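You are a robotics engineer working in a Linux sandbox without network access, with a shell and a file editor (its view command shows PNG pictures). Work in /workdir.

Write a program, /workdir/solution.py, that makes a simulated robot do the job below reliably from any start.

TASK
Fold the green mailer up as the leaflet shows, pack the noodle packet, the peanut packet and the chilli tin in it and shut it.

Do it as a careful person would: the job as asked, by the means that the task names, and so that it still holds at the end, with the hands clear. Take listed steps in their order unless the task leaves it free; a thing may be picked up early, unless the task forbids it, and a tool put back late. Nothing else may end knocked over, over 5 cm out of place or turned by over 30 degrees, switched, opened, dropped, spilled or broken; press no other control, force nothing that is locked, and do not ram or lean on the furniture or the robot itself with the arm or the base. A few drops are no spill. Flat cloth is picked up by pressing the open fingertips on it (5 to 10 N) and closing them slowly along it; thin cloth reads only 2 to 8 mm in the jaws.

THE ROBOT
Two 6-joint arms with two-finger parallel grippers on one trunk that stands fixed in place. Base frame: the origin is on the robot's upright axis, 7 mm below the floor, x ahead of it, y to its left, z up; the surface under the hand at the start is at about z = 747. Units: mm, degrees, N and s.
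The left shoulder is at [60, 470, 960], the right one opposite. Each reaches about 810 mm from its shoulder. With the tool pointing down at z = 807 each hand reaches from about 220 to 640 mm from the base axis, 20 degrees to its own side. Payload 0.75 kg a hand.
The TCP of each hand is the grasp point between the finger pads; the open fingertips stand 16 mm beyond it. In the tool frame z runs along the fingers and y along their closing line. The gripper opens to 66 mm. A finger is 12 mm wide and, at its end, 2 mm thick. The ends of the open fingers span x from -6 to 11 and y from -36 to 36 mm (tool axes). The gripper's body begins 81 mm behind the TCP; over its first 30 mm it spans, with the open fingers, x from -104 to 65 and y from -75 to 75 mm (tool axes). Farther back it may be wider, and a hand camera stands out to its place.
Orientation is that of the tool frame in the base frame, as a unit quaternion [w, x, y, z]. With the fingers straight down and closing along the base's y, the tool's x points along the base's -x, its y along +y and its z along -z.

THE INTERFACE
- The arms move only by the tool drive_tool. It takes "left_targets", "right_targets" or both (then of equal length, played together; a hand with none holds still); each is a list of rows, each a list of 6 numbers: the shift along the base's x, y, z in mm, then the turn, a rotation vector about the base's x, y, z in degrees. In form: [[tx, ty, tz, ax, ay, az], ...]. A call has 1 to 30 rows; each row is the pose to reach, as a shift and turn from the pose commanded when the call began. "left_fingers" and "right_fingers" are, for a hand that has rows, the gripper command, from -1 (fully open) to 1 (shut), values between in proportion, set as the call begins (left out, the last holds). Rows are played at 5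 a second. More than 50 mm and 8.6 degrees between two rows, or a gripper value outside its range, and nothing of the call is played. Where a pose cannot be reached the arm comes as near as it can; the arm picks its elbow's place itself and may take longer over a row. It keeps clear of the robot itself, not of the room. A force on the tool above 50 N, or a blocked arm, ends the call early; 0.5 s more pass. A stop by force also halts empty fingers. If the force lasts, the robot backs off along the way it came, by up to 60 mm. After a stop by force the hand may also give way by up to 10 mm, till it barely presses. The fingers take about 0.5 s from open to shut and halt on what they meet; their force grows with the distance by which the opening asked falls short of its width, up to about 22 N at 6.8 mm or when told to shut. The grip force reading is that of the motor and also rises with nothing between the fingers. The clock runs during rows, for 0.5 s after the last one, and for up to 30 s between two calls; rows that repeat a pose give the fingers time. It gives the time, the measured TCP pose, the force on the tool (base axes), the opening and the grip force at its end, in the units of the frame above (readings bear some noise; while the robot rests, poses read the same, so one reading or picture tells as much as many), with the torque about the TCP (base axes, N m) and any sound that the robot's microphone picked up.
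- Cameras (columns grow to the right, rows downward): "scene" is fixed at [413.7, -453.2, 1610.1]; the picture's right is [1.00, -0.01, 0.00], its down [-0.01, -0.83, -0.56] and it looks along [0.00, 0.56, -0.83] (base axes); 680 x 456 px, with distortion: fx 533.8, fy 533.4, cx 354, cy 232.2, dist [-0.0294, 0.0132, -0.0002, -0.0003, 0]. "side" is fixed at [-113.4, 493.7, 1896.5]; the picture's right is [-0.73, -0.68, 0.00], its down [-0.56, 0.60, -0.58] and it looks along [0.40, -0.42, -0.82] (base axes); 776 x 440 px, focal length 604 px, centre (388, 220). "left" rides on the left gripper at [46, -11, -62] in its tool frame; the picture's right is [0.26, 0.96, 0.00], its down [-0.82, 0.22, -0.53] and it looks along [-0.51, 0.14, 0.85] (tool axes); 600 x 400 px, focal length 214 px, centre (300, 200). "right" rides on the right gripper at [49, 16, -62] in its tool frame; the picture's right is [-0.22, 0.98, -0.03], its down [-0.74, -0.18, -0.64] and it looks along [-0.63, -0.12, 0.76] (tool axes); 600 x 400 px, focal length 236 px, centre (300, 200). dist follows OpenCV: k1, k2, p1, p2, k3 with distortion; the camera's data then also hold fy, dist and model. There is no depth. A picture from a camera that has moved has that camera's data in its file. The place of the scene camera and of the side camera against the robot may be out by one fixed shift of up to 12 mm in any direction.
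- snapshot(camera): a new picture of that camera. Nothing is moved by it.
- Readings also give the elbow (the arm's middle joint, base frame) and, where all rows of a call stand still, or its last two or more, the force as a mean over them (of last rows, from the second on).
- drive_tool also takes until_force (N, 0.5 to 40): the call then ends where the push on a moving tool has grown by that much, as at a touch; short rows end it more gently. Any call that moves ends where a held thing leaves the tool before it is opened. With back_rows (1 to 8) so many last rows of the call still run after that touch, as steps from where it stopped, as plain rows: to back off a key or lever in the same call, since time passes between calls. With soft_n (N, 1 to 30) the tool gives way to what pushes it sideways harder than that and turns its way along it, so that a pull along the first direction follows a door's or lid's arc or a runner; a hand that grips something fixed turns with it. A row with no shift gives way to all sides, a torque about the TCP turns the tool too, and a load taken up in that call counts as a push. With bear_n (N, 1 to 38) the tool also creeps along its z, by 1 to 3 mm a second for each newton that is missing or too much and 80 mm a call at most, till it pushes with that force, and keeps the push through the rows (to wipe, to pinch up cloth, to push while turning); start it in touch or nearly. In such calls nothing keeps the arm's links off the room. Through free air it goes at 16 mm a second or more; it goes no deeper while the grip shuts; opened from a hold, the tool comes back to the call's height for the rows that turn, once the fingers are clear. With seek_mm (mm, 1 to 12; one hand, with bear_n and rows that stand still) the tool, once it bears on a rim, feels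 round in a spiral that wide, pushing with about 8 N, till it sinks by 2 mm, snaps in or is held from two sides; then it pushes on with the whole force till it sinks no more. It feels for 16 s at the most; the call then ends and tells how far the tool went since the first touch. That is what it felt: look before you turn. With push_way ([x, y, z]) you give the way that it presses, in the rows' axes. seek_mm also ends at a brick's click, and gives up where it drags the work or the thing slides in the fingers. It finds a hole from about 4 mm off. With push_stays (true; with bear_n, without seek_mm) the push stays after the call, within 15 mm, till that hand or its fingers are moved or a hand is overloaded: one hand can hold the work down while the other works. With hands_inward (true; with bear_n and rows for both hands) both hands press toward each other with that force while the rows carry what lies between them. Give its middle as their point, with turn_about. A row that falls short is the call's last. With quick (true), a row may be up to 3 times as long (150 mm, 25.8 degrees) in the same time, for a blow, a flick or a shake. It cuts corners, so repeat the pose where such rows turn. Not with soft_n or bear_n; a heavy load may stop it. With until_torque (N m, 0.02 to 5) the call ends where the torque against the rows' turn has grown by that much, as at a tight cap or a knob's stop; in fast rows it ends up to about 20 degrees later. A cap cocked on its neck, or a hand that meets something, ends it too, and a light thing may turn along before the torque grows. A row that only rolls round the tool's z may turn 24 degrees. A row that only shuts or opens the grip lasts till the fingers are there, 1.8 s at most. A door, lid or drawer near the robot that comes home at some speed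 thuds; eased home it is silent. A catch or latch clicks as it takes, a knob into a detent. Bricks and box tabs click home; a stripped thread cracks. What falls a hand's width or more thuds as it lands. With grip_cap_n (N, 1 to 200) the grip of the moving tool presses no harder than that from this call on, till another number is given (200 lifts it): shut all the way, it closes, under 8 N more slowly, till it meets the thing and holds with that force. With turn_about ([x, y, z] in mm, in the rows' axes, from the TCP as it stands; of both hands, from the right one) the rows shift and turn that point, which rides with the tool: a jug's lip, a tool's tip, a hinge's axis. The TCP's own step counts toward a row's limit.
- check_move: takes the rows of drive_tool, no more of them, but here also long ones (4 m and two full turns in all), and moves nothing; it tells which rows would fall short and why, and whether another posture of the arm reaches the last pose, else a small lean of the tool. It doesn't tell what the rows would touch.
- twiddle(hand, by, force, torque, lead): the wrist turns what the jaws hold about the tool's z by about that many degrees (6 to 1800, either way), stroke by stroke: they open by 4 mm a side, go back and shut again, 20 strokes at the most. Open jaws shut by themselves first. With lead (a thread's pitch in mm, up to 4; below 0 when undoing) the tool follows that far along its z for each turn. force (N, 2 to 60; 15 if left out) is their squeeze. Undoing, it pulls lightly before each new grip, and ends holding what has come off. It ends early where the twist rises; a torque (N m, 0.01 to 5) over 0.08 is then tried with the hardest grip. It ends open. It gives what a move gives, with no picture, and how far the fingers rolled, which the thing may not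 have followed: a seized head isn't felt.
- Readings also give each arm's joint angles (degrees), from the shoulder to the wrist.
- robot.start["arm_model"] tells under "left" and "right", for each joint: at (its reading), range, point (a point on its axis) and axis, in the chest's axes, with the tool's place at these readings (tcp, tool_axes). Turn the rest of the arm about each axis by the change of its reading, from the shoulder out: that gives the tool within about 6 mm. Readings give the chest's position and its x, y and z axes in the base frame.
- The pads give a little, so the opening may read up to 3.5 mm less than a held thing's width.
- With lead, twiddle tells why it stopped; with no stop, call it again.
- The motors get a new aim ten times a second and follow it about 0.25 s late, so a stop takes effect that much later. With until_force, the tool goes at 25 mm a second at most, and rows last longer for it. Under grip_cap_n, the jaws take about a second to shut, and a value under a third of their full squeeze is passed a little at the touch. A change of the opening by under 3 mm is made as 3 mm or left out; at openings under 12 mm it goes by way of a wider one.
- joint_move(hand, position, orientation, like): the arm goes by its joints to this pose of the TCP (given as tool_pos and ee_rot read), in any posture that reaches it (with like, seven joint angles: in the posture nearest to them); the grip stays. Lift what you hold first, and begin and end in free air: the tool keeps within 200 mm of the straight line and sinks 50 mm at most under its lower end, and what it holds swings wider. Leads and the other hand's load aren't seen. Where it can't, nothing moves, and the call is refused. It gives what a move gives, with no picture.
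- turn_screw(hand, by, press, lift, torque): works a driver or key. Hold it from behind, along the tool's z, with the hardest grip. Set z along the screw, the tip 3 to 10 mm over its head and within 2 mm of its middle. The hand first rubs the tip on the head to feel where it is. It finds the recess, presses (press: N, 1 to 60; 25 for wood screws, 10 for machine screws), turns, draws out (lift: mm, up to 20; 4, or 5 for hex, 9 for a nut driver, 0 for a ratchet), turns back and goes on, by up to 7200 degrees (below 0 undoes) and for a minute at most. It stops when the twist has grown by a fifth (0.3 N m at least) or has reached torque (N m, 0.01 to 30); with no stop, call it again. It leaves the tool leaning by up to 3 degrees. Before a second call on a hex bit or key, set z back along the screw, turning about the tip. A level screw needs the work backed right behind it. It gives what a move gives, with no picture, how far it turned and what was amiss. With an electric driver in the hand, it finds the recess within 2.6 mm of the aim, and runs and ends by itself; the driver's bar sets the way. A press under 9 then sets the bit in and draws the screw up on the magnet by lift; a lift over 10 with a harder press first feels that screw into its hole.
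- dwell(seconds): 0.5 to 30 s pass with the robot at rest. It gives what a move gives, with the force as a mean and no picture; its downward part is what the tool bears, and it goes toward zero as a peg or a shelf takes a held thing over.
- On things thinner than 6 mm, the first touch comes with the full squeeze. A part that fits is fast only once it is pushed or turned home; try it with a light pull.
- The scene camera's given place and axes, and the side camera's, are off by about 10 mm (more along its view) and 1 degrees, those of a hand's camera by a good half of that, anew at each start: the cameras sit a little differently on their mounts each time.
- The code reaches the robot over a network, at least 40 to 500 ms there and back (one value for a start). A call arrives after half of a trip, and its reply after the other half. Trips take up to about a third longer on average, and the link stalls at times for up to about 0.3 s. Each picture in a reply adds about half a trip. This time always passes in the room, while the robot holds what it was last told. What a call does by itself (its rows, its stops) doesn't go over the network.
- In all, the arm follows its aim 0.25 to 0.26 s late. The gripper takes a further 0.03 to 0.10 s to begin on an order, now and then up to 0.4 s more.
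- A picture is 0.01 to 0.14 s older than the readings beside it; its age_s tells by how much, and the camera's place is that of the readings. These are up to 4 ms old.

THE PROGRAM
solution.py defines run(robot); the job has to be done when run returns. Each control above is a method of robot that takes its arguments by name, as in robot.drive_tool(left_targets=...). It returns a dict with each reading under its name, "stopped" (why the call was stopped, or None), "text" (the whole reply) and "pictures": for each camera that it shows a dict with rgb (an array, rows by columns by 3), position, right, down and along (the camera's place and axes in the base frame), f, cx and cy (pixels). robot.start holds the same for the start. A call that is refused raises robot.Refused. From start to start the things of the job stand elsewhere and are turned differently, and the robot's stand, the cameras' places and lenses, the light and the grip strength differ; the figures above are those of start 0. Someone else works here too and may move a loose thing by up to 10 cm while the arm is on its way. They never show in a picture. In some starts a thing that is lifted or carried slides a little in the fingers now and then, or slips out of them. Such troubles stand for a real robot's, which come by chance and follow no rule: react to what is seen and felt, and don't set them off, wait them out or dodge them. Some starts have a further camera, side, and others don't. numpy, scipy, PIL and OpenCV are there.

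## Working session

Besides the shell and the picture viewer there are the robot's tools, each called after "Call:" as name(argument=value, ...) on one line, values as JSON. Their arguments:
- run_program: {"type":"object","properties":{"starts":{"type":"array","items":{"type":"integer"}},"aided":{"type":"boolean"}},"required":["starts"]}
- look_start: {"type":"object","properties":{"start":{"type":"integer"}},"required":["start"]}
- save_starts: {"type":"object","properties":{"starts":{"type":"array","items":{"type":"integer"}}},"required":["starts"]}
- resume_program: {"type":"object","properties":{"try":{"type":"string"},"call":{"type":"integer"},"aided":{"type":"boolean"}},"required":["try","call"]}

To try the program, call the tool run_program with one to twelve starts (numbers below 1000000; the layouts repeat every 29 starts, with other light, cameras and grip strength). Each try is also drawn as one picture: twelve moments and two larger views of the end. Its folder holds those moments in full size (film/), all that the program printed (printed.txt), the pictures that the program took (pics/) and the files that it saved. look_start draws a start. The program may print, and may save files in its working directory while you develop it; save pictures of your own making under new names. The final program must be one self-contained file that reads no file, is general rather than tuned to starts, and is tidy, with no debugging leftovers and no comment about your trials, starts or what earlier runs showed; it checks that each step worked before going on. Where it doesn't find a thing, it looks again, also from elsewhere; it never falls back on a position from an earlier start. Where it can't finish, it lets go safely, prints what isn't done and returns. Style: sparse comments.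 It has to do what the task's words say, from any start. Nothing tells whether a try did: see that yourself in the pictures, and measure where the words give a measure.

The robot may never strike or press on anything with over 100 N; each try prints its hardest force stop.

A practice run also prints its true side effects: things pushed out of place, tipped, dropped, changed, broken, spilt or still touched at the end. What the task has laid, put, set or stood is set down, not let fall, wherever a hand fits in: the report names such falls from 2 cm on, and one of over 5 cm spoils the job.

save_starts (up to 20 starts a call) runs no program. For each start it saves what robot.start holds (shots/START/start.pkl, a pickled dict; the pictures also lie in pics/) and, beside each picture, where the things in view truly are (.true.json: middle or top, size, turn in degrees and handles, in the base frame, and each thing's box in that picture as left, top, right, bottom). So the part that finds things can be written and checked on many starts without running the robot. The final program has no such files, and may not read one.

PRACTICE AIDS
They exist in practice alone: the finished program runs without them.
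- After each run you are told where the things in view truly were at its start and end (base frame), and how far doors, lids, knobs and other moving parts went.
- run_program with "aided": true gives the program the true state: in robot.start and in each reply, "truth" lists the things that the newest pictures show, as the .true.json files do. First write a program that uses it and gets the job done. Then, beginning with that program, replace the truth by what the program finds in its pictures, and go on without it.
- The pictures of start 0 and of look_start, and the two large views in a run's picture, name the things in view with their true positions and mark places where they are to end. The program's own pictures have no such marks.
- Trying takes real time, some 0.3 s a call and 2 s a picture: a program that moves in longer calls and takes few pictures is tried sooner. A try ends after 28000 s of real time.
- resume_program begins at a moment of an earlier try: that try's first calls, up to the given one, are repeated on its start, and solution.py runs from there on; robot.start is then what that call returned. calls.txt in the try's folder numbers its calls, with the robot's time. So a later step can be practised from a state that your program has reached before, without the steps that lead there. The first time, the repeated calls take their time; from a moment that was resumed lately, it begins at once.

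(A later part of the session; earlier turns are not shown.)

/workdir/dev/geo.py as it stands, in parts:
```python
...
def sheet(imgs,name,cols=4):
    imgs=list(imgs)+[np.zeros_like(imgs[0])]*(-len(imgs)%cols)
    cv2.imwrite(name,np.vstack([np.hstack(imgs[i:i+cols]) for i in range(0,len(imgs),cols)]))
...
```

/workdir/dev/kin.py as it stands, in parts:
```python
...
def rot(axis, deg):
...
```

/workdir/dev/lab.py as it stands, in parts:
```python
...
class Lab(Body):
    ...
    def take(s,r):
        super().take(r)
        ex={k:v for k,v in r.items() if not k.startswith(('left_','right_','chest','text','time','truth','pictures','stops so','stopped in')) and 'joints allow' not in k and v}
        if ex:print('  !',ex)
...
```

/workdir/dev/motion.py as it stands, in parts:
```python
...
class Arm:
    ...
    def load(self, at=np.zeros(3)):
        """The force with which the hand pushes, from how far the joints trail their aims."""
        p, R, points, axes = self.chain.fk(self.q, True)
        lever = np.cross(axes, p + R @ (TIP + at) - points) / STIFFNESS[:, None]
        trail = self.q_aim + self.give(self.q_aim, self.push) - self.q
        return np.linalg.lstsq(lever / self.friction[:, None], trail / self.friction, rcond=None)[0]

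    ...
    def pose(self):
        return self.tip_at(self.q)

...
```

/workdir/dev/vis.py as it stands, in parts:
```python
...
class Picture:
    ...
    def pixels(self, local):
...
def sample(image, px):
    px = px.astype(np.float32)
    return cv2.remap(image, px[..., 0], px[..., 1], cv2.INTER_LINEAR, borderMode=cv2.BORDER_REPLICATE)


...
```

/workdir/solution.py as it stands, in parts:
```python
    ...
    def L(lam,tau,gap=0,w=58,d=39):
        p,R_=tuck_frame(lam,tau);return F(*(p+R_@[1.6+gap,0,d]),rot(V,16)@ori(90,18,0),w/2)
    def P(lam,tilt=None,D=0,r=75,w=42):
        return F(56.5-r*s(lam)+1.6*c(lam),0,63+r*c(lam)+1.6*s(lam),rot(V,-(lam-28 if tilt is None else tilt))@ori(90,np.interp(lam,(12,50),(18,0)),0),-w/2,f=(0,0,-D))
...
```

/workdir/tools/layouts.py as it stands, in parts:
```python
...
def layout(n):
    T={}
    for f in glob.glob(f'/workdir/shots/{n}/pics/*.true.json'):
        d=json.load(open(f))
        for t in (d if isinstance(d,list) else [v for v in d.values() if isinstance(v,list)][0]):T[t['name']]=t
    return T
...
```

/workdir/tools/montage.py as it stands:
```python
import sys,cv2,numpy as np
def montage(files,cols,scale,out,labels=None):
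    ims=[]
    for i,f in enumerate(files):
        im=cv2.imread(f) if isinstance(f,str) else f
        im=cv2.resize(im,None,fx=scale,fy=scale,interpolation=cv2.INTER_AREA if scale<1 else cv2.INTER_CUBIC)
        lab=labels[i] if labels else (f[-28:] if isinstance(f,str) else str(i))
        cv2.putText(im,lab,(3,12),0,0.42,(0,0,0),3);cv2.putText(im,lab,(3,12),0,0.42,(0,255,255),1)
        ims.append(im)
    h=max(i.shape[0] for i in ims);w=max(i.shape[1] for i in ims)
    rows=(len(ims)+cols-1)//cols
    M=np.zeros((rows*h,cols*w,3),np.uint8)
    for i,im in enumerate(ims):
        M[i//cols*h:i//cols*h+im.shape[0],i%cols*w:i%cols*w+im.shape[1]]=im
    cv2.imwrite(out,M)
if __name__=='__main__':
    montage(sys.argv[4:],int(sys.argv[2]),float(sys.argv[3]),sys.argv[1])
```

Call:
resume_program(try="093_start0", call=219, aided=true)

```text
start 0: the program ran to its end; ended at 457 s after 14 calls; force stops 0; side effects: none; picture: runs/094_start0/film.png
truly, at the start (base frame, mm): green mailer middle [368.0, -96.0, 749.0], turned -99.0 degrees; noodle packet middle [299.0, 245.0, 764.0], turned 94.0 degrees; green mailer inside top [372.0, -96.0, 750.0], turned -99.0 degrees; peanut packet middle [365.0, 238.0, 764.0], turned 97.0 degrees; chilli tin middle [504.0, 223.0, 764.0], turned 102.0 degrees; small goods board middle [394.0, 239.0, 751.0], turned -87.0 degrees; green mailer front wall middle [282.0, -81.0, 749.0], turned to 0.0 degrees (shut 90.0, open 0.0); green mailer left front ear middle [302.0, 32.0, 749.0], turned to -0.0 degrees (shut 90.0, open 0.0); green mailer left inner wall middle [400.0, 96.0, 749.0], turned to 0.0 degrees (shut 90.0, open 0.0); green mailer left outer wall middle [389.0, 28.0, 749.0], turned to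 -0.0 degrees (shut 90.0, open 0.0); green mailer left wall top middle [394.0, 62.0, 749.0], turned to 0.0 degrees (shut 90.0, open 0.0); green mailer right front ear middle [264.0, -195.0, 749.0], turned to -0.0 degrees (shut 90.0, open 0.0); green mailer right outer wall middle [348.0, -219.0, 749.0], turned to -0.0 degrees (shut 90.0, open 0.0); green mailer back wall middle [455.0, -110.0, 749.0], turned to -0.0 degrees (shut 90.0, open 0.0); green mailer left back ear middle [472.0, 3.0, 749.0], turned to 0.0 degrees (shut 90.0, open 0.0); green mailer right wall top middle [342.0, -253.0, 749.0], turned to 0.0 degrees (shut 90.0, open 0.0)
truly, at the end (base frame, mm): green mailer middle [355.0, -54.0, 749.0], turned -88.0 degrees; noodle packet middle [299.0, 245.0, 764.0], turned 94.0 degrees; peanut packet middle [365.0, 238.0, 764.0], turned 97.0 degrees; chilli tin middle [504.0, 223.0, 764.0], turned 102.0 degrees; green mailer right wall top middle [358.0, -144.0, 812.0], turned to 87.5 degrees (shut 90.0, open 0.0); green mailer right outer wall middle [358.0, -148.0, 781.0], turned to 89.6 degrees (shut 90.0, open 0.0); green mailer right lid wing middle [359.0, -134.0, 786.0], turned to 95.0 degrees (shut 90.0, open 0.0); green mailer right inner wall middle [358.0, -140.0, 781.0], turned to 91.8 degrees (shut 90.0, open 0.0); small goods board middle [394.0, 239.0, 751.0], turned -87.0 degrees; green mailer lid middle [356.0, -54.0, 809.0], turned to 91.4 degrees (shut 90.0, open 0.0); green mailer front wall middle [298.0, -56.0, 780.0], turned to 89.3 degrees (shut 90.0, open 0.0); green mailer tuck flap middle [301.0, -56.0, 779.0], turned to 88.2 degrees (shut 90.0, open 0.0); napkin middle [540.0, 464.0, 763.0], its own corners [[568.0, 508.0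, 766.0], [637.0, 389.0, 756.0], [489.0, 403.0, 748.0], [440.0, 543.0, 748.0]], 25% lying open; green mailer back wall middle [411.0, -52.0, 780.0], turned to 91.1 degrees (shut 90.0, open 0.0); green mailer left wall top middle [352.0, 36.0, 812.0], turned to 79.3 degrees (shut 90.0, open 0.0); green mailer left lid wing middle [354.0, 26.0, 786.0], turned to 94.8 degrees (shut 90.0, open 0.0)
truly, parts that move: green mailer front wall turns from 90 (shut) to 0 (open) degrees: 0 at the start, 0 to 89.5 on the way, 89.3 at the end; green mailer left front ear turns from 90 (shut) to 0 (open) degrees: -0 at the start, -0 to 89.5 on the way, 89.5 at the end; green mailer left inner wall turns from 90 (shut) to 0 (open) degrees: 0 at the start, 0 to 99.9 on the way, 99.9 at the end; green mailer left outer wall turns from 90 (shut) to 0 (open) degrees: -0 at the start, -0 to 89.7 on the way, 89.7 at the end; green mailer left wall top turns from 90 (shut) to 0 (open) degrees: 0 at the start, 0 to 79.3 on the way, 79.3 at the end; green mailer right front ear turns from 90 (shut) to 0 (open) degrees: -0 at the start, -0 to -0 on the way, -0 at the end; green mailer right outer wall turns from 90 (shut) to 0 (open) degrees: -0 at the start, -0 to 89.6 on the way, 89.6 at the end; green mailer back wall turns from 90 (shut) to 0 (open) degrees: -0 at the start, -0 to 91.2 on the way, 91.1 at the end
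over     #221 r[ 29.2   0.6 208.1] e[-2.4  0.6  1.6] F[-11  -9  -3] L[ 0 -1  1] w58 M[351 -51 749] -89/0 tuck=59
[10 92]  #222 r[ -1.2   0.5 167.5] e[-0.2  0.6  3.5] F[9 8 2] L[ 1  2 -4] w58 M[351 -51 749] -89/0 lid=9 tuck=91
[ 12 114] #223 r[ -0.2   1.6 153.1] e[-1.4  1.6  4.9] F[-8 -7  3] L[ 0 -1 -2] w58 M[352 -50 749] -89/0 lid=11 tuck=109
grip     #224 r[ 43.7   0.6 139.5] e[1.7 0.7 3.4] F[9 7 1] L[ 0  1 -3] w41 M[352 -51 749] -90/0 lid=10 tuck=116
40       #225 r[  8.7   3.4 126.8] e[-0.7  3.4  5.4] F[5 8 2] L[ 2  1 -3] w41 M[348 -50 749] -89/0 lid=35 tuck=116
58       #226 r[ -6.5   1.5 106.4] e[-0.2  1.5  2.3] F[1 1 5] L[0 0 1] w42 M[353 -52 749] -89/0 lid=57 tuck=113
68       #227 r[-12.9   0.7  94.5] e[-0.4  0.6  1.9] F[1 2 4] L[-1 -2  2] w42 M[356 -53 749] -89/0 lid=68 tuck=110
84       #228 r[-17.3   0.6  75.7] e[0.7 0.6 3.2] F[-5 -7  3] L[ 0  0 -2] w40 M[356 -52 749] -88/0 lid=82 tuck=97
90       #229 r[-19.7  -0.6  62.1] e[-1.1 -0.6 -2.5] F[ 0  3 18] L[-1 -2 -9] w43 M[355 -53 749] -88/0 lid=91 tuck=88
off      #231 r[ -27.9 -159.6  159.4] e[ 1.2  0.4 -0.6] F[ 6  6 -1] L[0 0 0] w43 M[355 -54 749] -88/0 lid=91 tuck=88
later    #233 M[355 -54 749] -88/0 lid=91 tuck=88
real 62
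```

```bash
cd /workdir && cp solution.py dev/shut_ok.py && cat tools/bundle0.py && cat runs/004_start0/solution.py | head -40; python3 - <<'E'
import json,glob,numpy as np,pickle
S=set()
for f in glob.glob('shots/*/pics/*scene.true.json'):
    d=json.load(open(f));d=d['things'] if isinstance(d,dict) and 'things' in d else d
    for t in d:
        if t['name']=='green mailer':S.add((tuple(t['size']),t['centre'][2]))
print(sorted(S))
print(np.load('runs/004_start0/cal.npy').round(1))
E
```

```text
import sys;sys.path.insert(0,'/workdir/dev');sys.path.insert(0,'/workdir/tools')
from vis import *
import pickle
from scipy.optimize import least_squares
np.set_printoptions(precision=2,suppress=True,linewidth=170)
D=pickle.load(open('view/cal.pkl','rb'))
OFF={'left':4,'right':16,'scene':28,'side':34}
def campose(x,cam,pic,r,ch):
    o=OFF[cam]
    if cam in('scene','side'): return pic.p+x[o:o+3],expm(x[o+3:o+6])@pic.R
    p,R=toolpose(x,cam,r,ch);p0=np.array(r[cam+'_tool_pos']);R0=from_quat(r[cam+'_ee_rot'])
    return p+R@(R0.T@(pic.p-p0)+x[o+6:o+9]),R@expm(x[o+9:o+12])@R0.T@pic.R
def toolpose(x,h,r,ch):
    o=OFF[h];q=np.array(r[h+'_joint angles'])[JOINTS];p=np.array(r[h+'_tool_pos']);R=from_quat(r[h+'_ee_rot'])
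    p0,R0=ch[h].fk(q);p1,R1=ch[h].fk(q+x[o:o+6]);return p+p1-p0,R1@R0.T@R
if __name__=='__main__':
  allr=[]
  for run in sorted({d['run'] for d in D}):
    S=[d for d in D if d['run']==run and d['n']>80];ch={h:Chain(S[0]['st'],h) for h in('left','right')}
    for d in S:d['P']=Picture(d['pic'])
    pri=np.r_[[100]*4,([2,2,2,4,2,4]+[5]*3+[.6]*3)*2,([10]*3+[1]*3)*2]
    def res(x):
        o=[]
        for d in S:
            idx,face,px,n,_,_=d['ex'];cp,cR=campose(x,d['cam'],d['P'],d['r'],ch)
            P=(S_POINT[idx]+face[:,None]*[0,0,1])@(rot((0,0,1),x[3])@d['Rm']).T+d['tm']+x[:3]
            L=(P-cp)@cR;d['res']=np.sum((d['P'].pixels(L)-px)*n,1);o.append(d['res'])
            d['sens']=np.sum((d['P'].pixels(L+S_OUT[idx]@d['Rm'].T@cR)-d['P'].pixels(L))*n,1)
        return np.r_[np.concatenate(o),x/pri*0.5]
    s=least_squares(res,np.zeros(40),loss='soft_l1',f_scale=3,max_nfev=12);s=least_squares(res,s.x,loss='cauchy',f_scale=.7,max_nfev=12)
    res(s.x);print(run,np.median(np.abs(s.fun)),s.x[:4],*[f'\n {k} {s.x[o:o+(12 if o<28 else 6)]}' for k,o in OFF.items()])
    print(np.array([np.median(np.abs(d['res'])) for d in S]))
    np.save(run+'/cal.npy',s.x)
    allr+=[(d['ex'][0],d['res'],d['sens']) for d in S]
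  idx,r,se=[np.concatenate(a) for a in zip(*allr)];names=list(PANELS)
  for i,nm in enumerate(names):
    o=[]
    for e in np.unique(S_EDGE[S_PANEL==i]):
        ks=np.flatnonzero((S_PANEL==i)&(S_EDGE==e));vals=[]
        for kk in np.array_split(ks,min(len(ks),2)):
            m=np.isin(idx,kk)&(se>.6)
            if m.sum()>8:vals.append(round(-np.median(r[m]/se[m]),1))
        if vals:o.append(f'{e}:'+'/'.join(map(str,vals)))
    print(nm,*o)
import sys; sys.path.insert(0,'/workdir/dev')
from lib0 import *
def run(robot):
    t0=time.time()
    b=Bot(robot); rng=np.random.default_rng(1)
    m=[t for t in robot.start['truth'] if t['name']=='green mailer'][0]; c=np.array(m['centre'])
    park={'left':([330,400,1080],DOWN),'right':([330,-450,1080],DOWN)}
    for h in park: b.jm(h,*park[h])
    b.snap('scene');b.snap('side')
    for h,sg in(('right',-1),('left',1)):
        n=0
        while n<26:
            p=c+[rng.uniform(-70,120),sg*rng.uniform(-100,240),rng.uniform(70,220)]
            az=np.degrees(np.arctan2(p[1]-sg*470,p[0]-60))
            R=rot(Z,az)@rot(Y,-rng.uniform(-20,55))@rot(X,rng.uniform(-35,35))@rot(Z,rng.uniform(-150,150))@DOWN
            q,e=b.ch[h].ik(p,R,b.ch[h].at)
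            if e>1 or q[2]<25 or q[4]<15: continue
            cam=p+R@[47,0,-62];al=R@[-.57,0,.82]
            if al@unit(c+[60,0,0]-cam)<0.8 or (R@[-.82,0,-.57])@unit(c+[60,0,0]-cam)>0.15: continue
            body=np.array([p+R@[x,y,z] for x in(-110,70) for y in(-75,75) for z in(-80,-140)])
            if body[:,2].min()<c[2]+70 or body[:,0].max()>c[0]+250 or body[:,0].min()<200: continue
            try: b.jm(h,p,R)
            except robot.Refused as e: print(e); continue
            b.go(**{h:[(p,R)]})
            b.snap(h);n+=1
        b.jm(h,*park[h])
    b.save();print(time.time()-t0)
[((186.0, 113.0, 3.0), 732.0), ((186.0, 113.0, 3.0), 733.0), ((186.0, 113.0, 3.0), 734.0), ((186.0, 113.0, 3.0), 735.0), ((186.0, 113.0, 3.0), 736.0), ((186.0, 113.0, 3.0), 737.0), ((186.0, 113.0, 3.0), 738.0), ((186.0, 113.0, 3.0), 739.0), ((186.0, 113.0, 3.0), 740.0), ((186.0, 113.0, 3.0), 741.0), ((186.0, 113.0, 3.0), 742.0), ((186.0, 113.0, 3.0), 743.0), ((186.0, 113.0, 3.0), 744.0), ((186.0, 113.0, 3.0), 745.0), ((186.0, 113.0, 3.0), 746.0), ((186.0, 113.0, 3.0), 747.0), ((186.0, 113.0, 3.0), 749.0)]
[  1.3  -3.3  -0.1  -0.5  -1.8  -0.4   0.3   5.5  -0.5   2.2  -1.9   1.1
 -11.8  -0.1   0.1  -0.4   0.7   0.4  -0.4  -3.3   0.8   0.3  -2.7   3.1
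   3.7  -0.2   0.   -0.3 -17.9  -7.7   5.9  -0.5  -0.1  -0.4  -0.9  -2.2
   3.1   0.4   0.2   0.5]
```

```bash
cd /workdir && python3 tools/montage.py view/a.png 4 .6 $(for s in 1 2 3 4; do ls shots/$s/pics/*left.png shots/$s/pics/*right.png; done) $(for s in 1 2 3 4 5 6 7 8; do ls shots/$s/pics/*scene.png; done)
```

```text
(no output)
```

View /workdir/view/a.png

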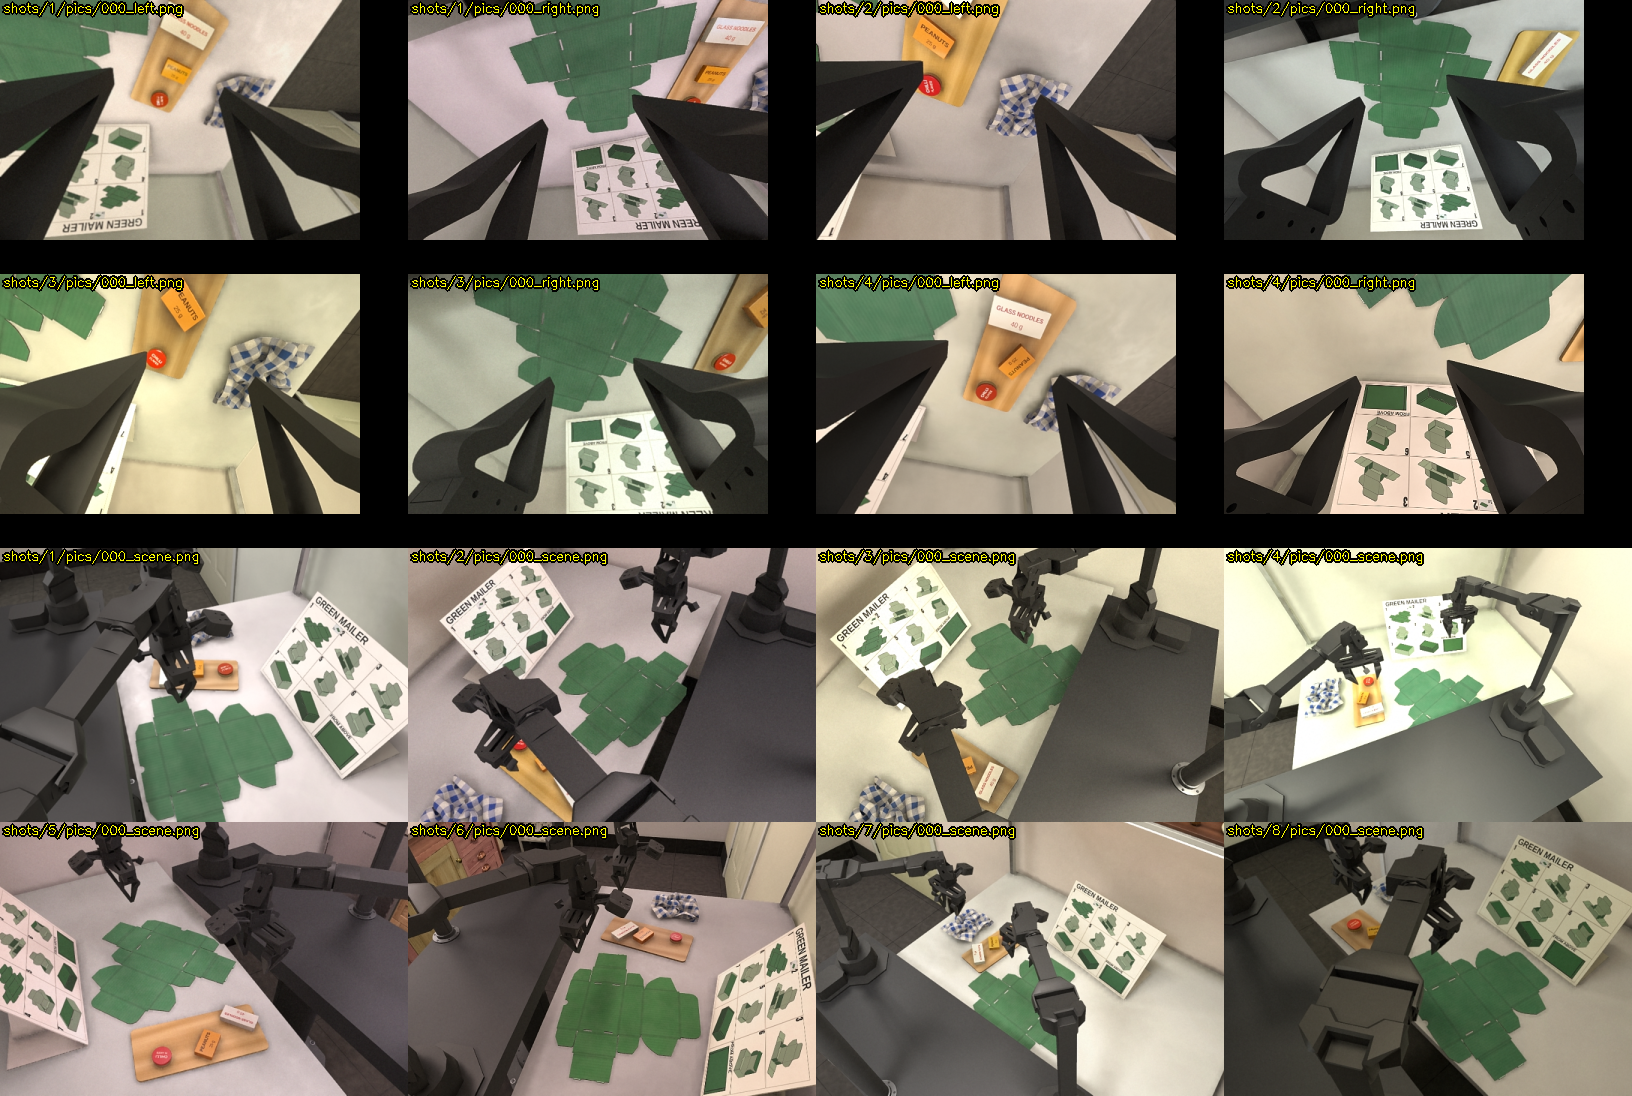

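```bash
cd /workdir && cat tools/layouts.py | head -40; python3 tools/layouts.py | head -32 | cut -c1-150; python3 - <<'E'
import json,glob,collections
c=collections.Counter()
for f in glob.glob('shots/*/pics/*.true.json'):
    d=json.load(open(f));d=d['things'] if isinstance(d,dict) and 'things' in d else d
    for t in d:
        if 'mailer' not in t['name']:c[t['name']]+=1
print(c)
E
```

```text
import sys,json,glob,pickle; sys.path.insert(0,'/workdir/dev')
from vis import *
def layout(n):
    T={}
    for f in glob.glob(f'/workdir/shots/{n}/pics/*.true.json'):
        d=json.load(open(f))
        for t in (d if isinstance(d,list) else [v for v in d.values() if isinstance(v,list)][0]):T[t['name']]=t
    return T
if __name__=='__main__':
    import geo
    ims=[];k=.24
    for n in range(29):
        T=layout(n);im=np.full((200,260,3),255,np.uint8)
        px=lambda p:np.round(np.c_[130-np.array(p)[...,1].ravel()*k,198-np.array(p)[...,0].ravel()*k]).astype(np.int32)
        cv2.rectangle(im,(0,int(198-183*k)),(258,200),(150,150,150),-1)
        if 'green mailer' in T:
            M=T['green mailer'];R=rot(np.eye(3)[2],M['yaw']+90)[:2,:2]
            for _,_,_,p in PANELS.values():cv2.polylines(im,[px(np.array(p)@R.T+M['centre'][:2])],True,(0,140,0))
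        for nm,col in(('small goods board',(0,120,200)),('noodle packet',(0,0,0)),('peanut packet',(0,100,255)),('chilli tin',(0,0,255))):
            if nm in T:
                t=T[nm];R=rot(np.eye(3)[2],t['yaw'])[:2,:2];cv2.polylines(im,[px((np.array([[1,1],[1,-1],[-1,-1],[-1,1]])*t['size'][:2]/2)@R.T+t['centre'][:2])],True,col)
        for y in(470,-470):
            for r in(606,745):cv2.circle(im,tuple(map(int,px([60,y])[0])),int(r*k),(255,170,170))
        cv2.putText(im,str(n),(3,14),0,.5,(0,0,0));cv2.rectangle(im,(0,0),(259,199),(0,0,0));ims.append(im)
    geo.sheet(ims,'/workdir/view/a.png',6)
    print(layout(0).keys(),layout(0)['noodle packet'])
dict_keys(['green mailer', 'noodle packet', 'green mailer inside', 'peanut packet', 'chilli tin', 'small goods board', 'green mailer front wall', 'gre
Counter({'noodle packet': 160, 'peanut packet': 160, 'chilli tin': 160, 'small goods board': 132, 'napkin': 8})
```

View /workdir/view/a.png

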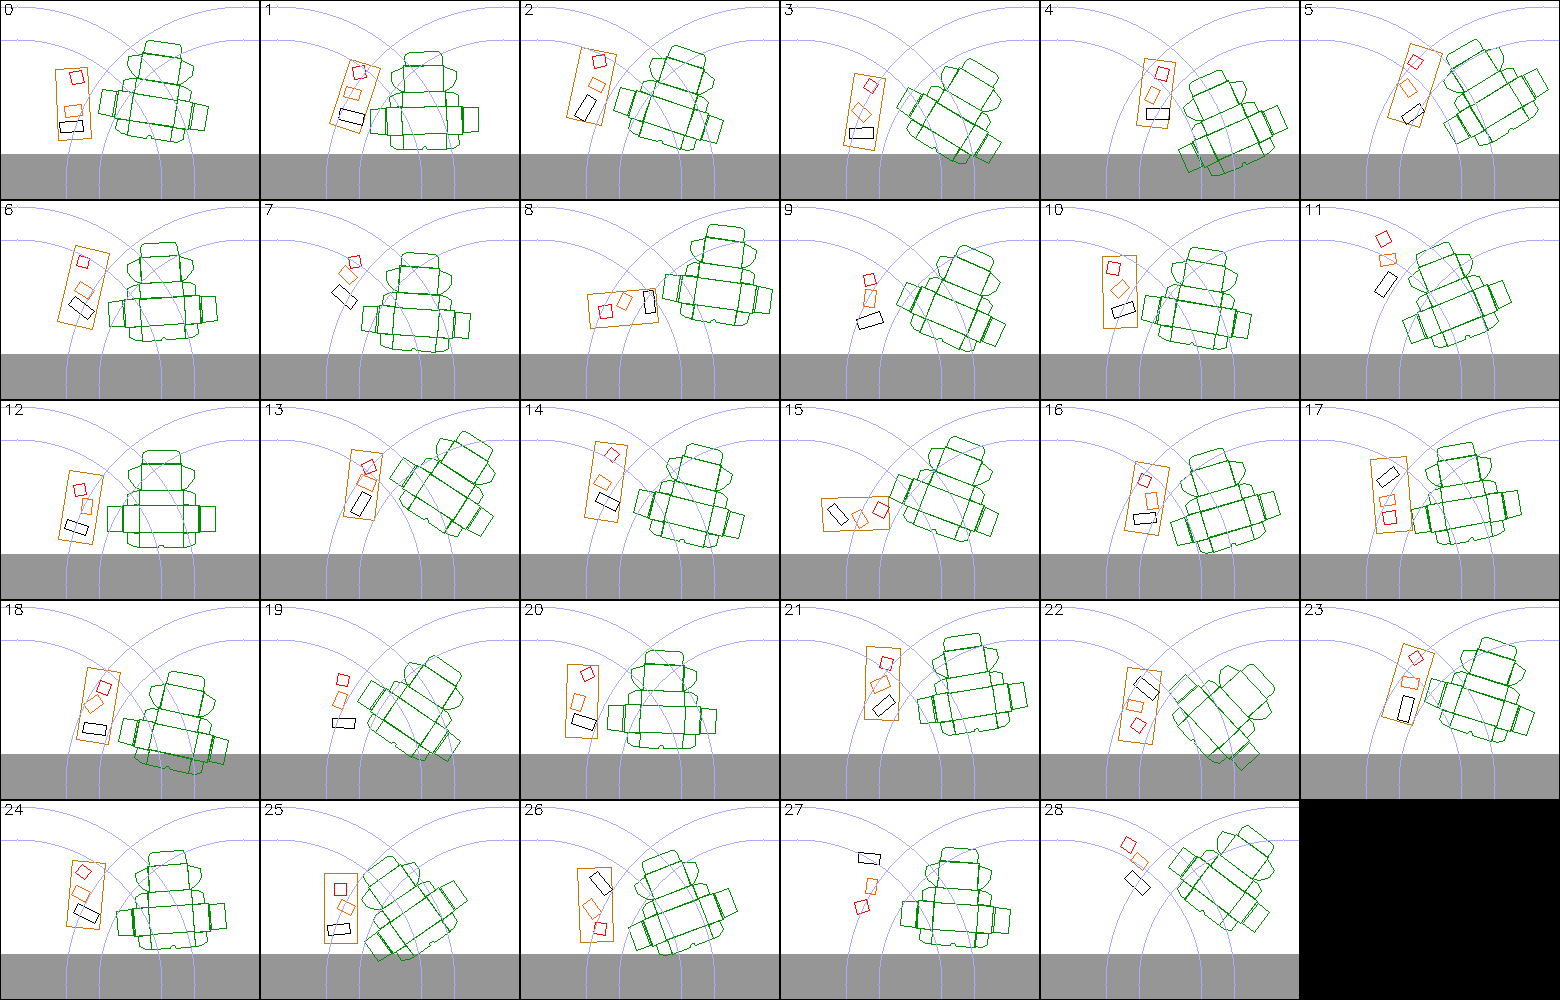

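```bash
cd /workdir && cat > tools/tops.py <<'E'
import sys,pickle; sys.path.insert(0,'/workdir/dev');sys.path.insert(0,'/workdir/tools')
from vis import *
from layouts import layout
import geo
ims=[];k=5
for n in range(29):
    st=pickle.load(open(f'shots/{n}/start.pkl','rb'));z=layout(n)['green mailer']['centre'][2]
    xs,ys=np.meshgrid(np.arange(1000,0,-k),np.arange(650,-650,-k),indexing='ij');P=np.dstack([xs,ys,np.full(xs.shape,z)])
    out=np.zeros(P.shape,np.uint8)
    for c in('left','right','side','scene'):
        if c not in st['pictures']:continue
        p=Picture(st['pictures'][c]);L=(P-p.p)@p.R;px=p.pixels(L);im=sample(p.rgb,px)
        ok=(px>0).all(2)&(px<[p.w,p.h]).all(2)&(L[...,2]>0)&((im.max(2)>105)|(sample(p.green,px)>.2));out[ok]=im[ok]
    out=out[...,::-1].copy()
    for x in(183,600,700,800):cv2.line(out,(0,(1000-x)//k),(260,(1000-x)//k),(0,0,255))
    cv2.putText(out,str(n),(3,14),0,.5,(0,255,255));ims.append(out)
geo.sheet(ims,'view/a.png',6)
E
python3 tools/tops.py
```

```text
(no output)
```

View /workdir/view/a.png

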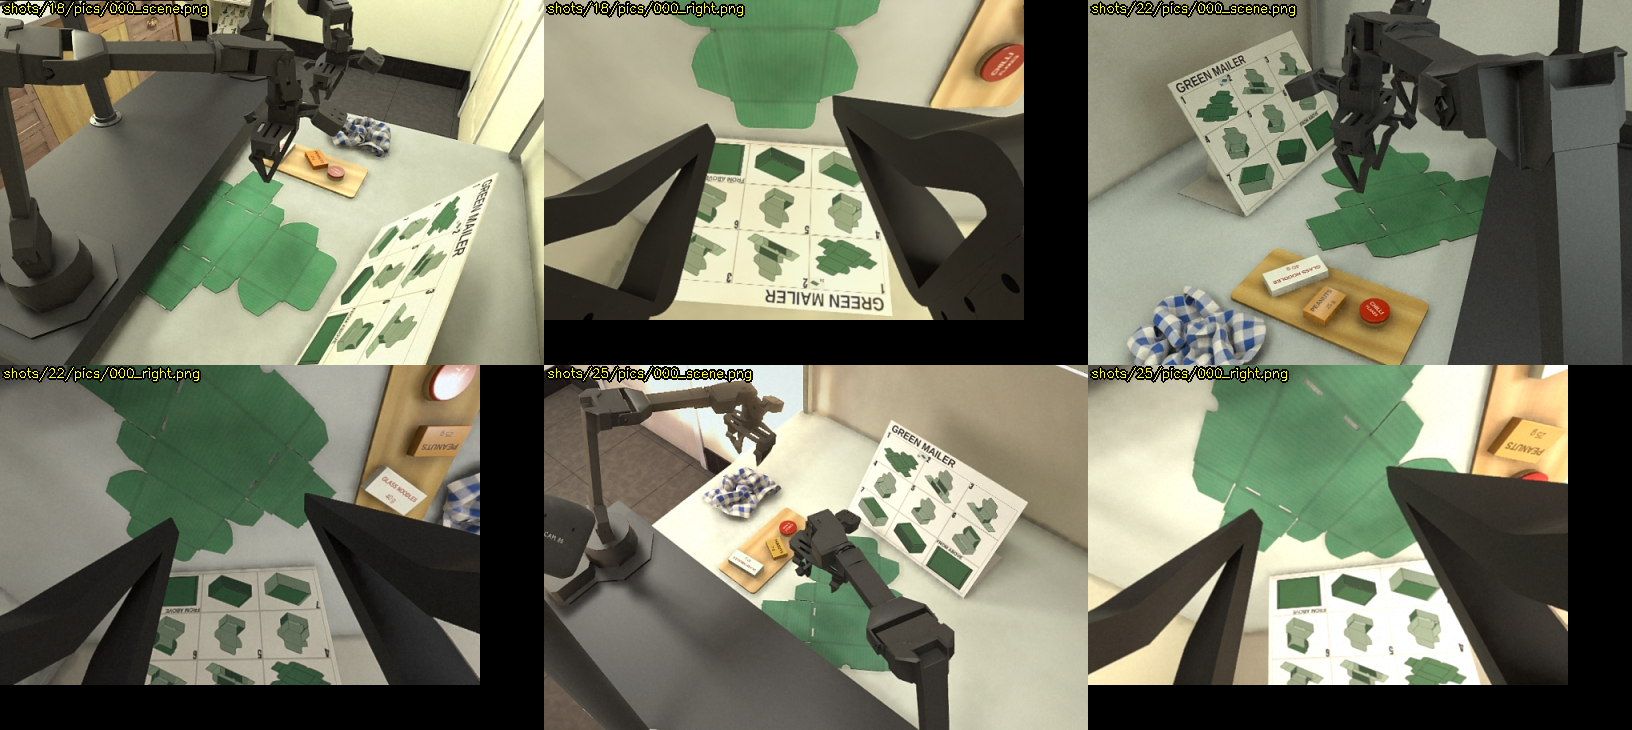

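```bash
cd /workdir && python3 tools/montage.py view/a.png 3 .8 shots/18/pics/*scene.png shots/18/pics/*right.png shots/22/pics/*scene.png shots/22/pics/*right.png shots/25/pics/*scene.png shots/25/pics/*right.png
```

```text
(no output)
```

View /workdir/view/a.png

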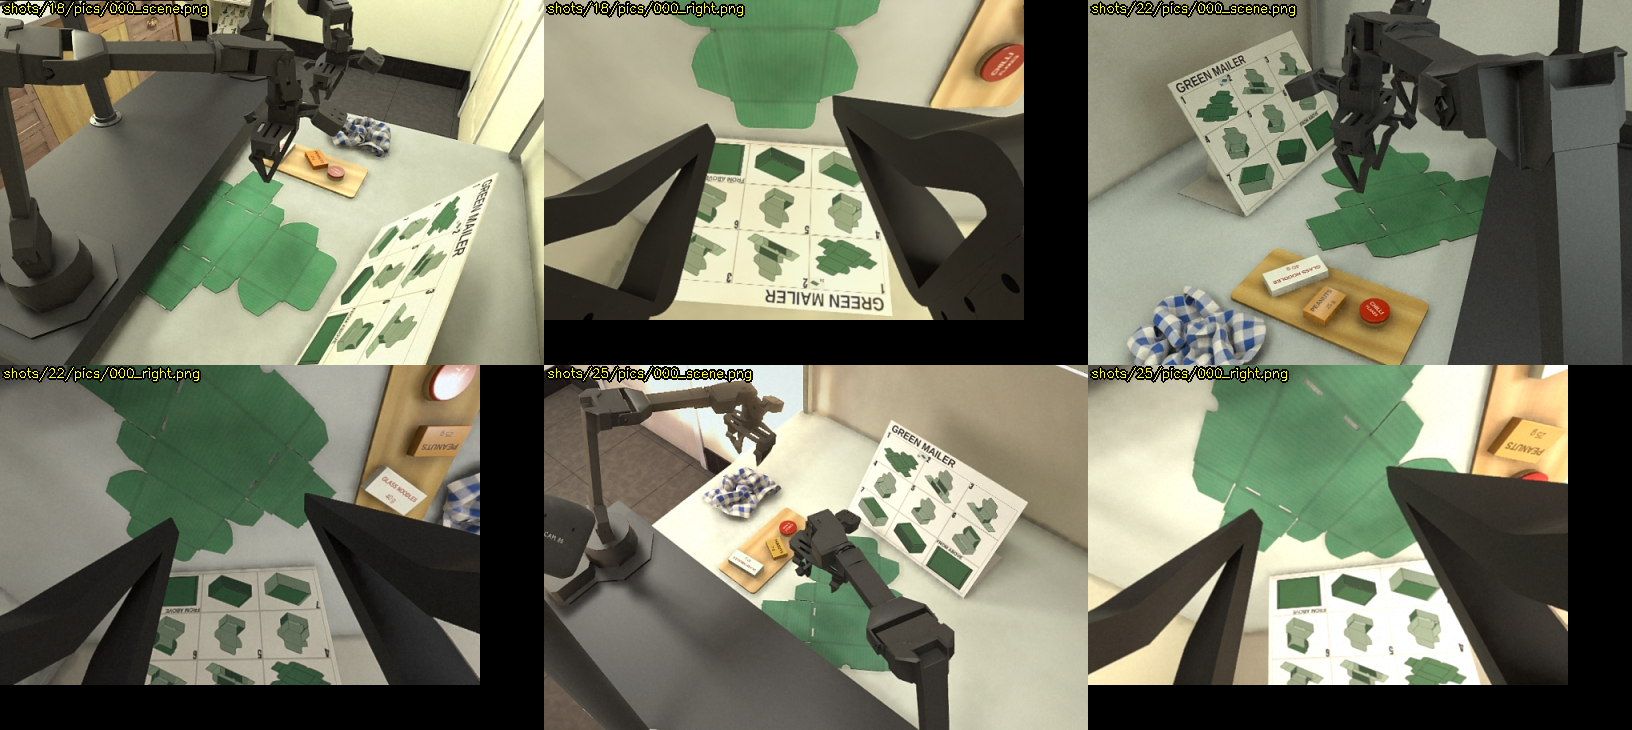

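```bash
cd /workdir && cat > tools/leaf0.py <<'E'
import sys,pickle; sys.path.insert(0,'/workdir/dev');sys.path.insert(0,'/workdir/tools')
from vis import *
from layouts import layout
from scipy.optimize import least_squares
Z=np.eye(3)[2]
obs={25:((544,365),[(1,1,893,421),(-1,1,1027,502),(-1,0,966,598)]),22:((1088,0),[(1,1,1170,77),(-1,1,1293,30),(1,0,1245,216)])}
pics={n:Picture(pickle.load(open(f'shots/{n}/start.pkl','rb'))['pictures']['scene']) for n in obs};zs={n:layout(n)['green mailer']['centre'][2] for n in obs}
def pt(pose,z,a,h,t):return np.stack([h*np.sin(t),a,h*np.cos(t)],-1)@rot(Z,pose[2]).T+[*pose[:2],z]
def res(x):
    o=[]
    for i,(n,(off,L)) in enumerate(obs.items()):
        p=pics[n]
        for a,h,u,v in L:o+=list(p.pixels((pt(x[3+3*i:6+3*i],zs[n],a*x[0]/2,h*x[1],x[2])-p.p)@p.R)-(np.array([u,v])-off)/.8)
    return o
s=least_squares(res,[400,400,.5,650,-100,0,650,-100,0]);print(s.x.round(2),np.degrees(s.x[2]),np.abs(s.fun).max())
ims=[]
for i,n in enumerate(obs):
    h,a=np.meshgrid(np.arange(450,-30,-1.),np.arange(250,-250,-1.),indexing='ij');p=pics[n];px=p.pixels((pt(s.x[3+3*i:6+3*i],zs[n],a,h,s.x[2])-p.p)@p.R);ims.append(sample(p.rgb,px)[...,::-1])
    k,lab,stt,cen=cv2.connectedComponentsWithStats((sample(p.green,px)>.1).astype(np.uint8))
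    print([(round(250-c[0]),round(450-c[1]),int(t[4])) for c,t in zip(cen[1:],stt[1:]) if t[4]>800])
cv2.imwrite('view/a.png',np.hstack(ims))
E
python3 tools/leaf0.py
```

```text
[ 3.9998e+02  2.9860e+02  4.9000e-01  5.9175e+02 -1.2797e+02 -5.5300e+00
  5.7273e+02 -2.1205e+02 -9.3600e+00] 28.192771045008797 4.728781530611769
[(134, 219, 3819), (143, 62, 2336), (10, 48, 4800), (-123, 41, 7336)]
[(4, 217, 2365), (-121, 218, 2114), (128, 211, 3908), (133, 131, 2724), (5, 132, 2440), (-123, 121, 1341), (1, 49, 4703), (128, 48, 4515), (-122, 49, 6358)]
```

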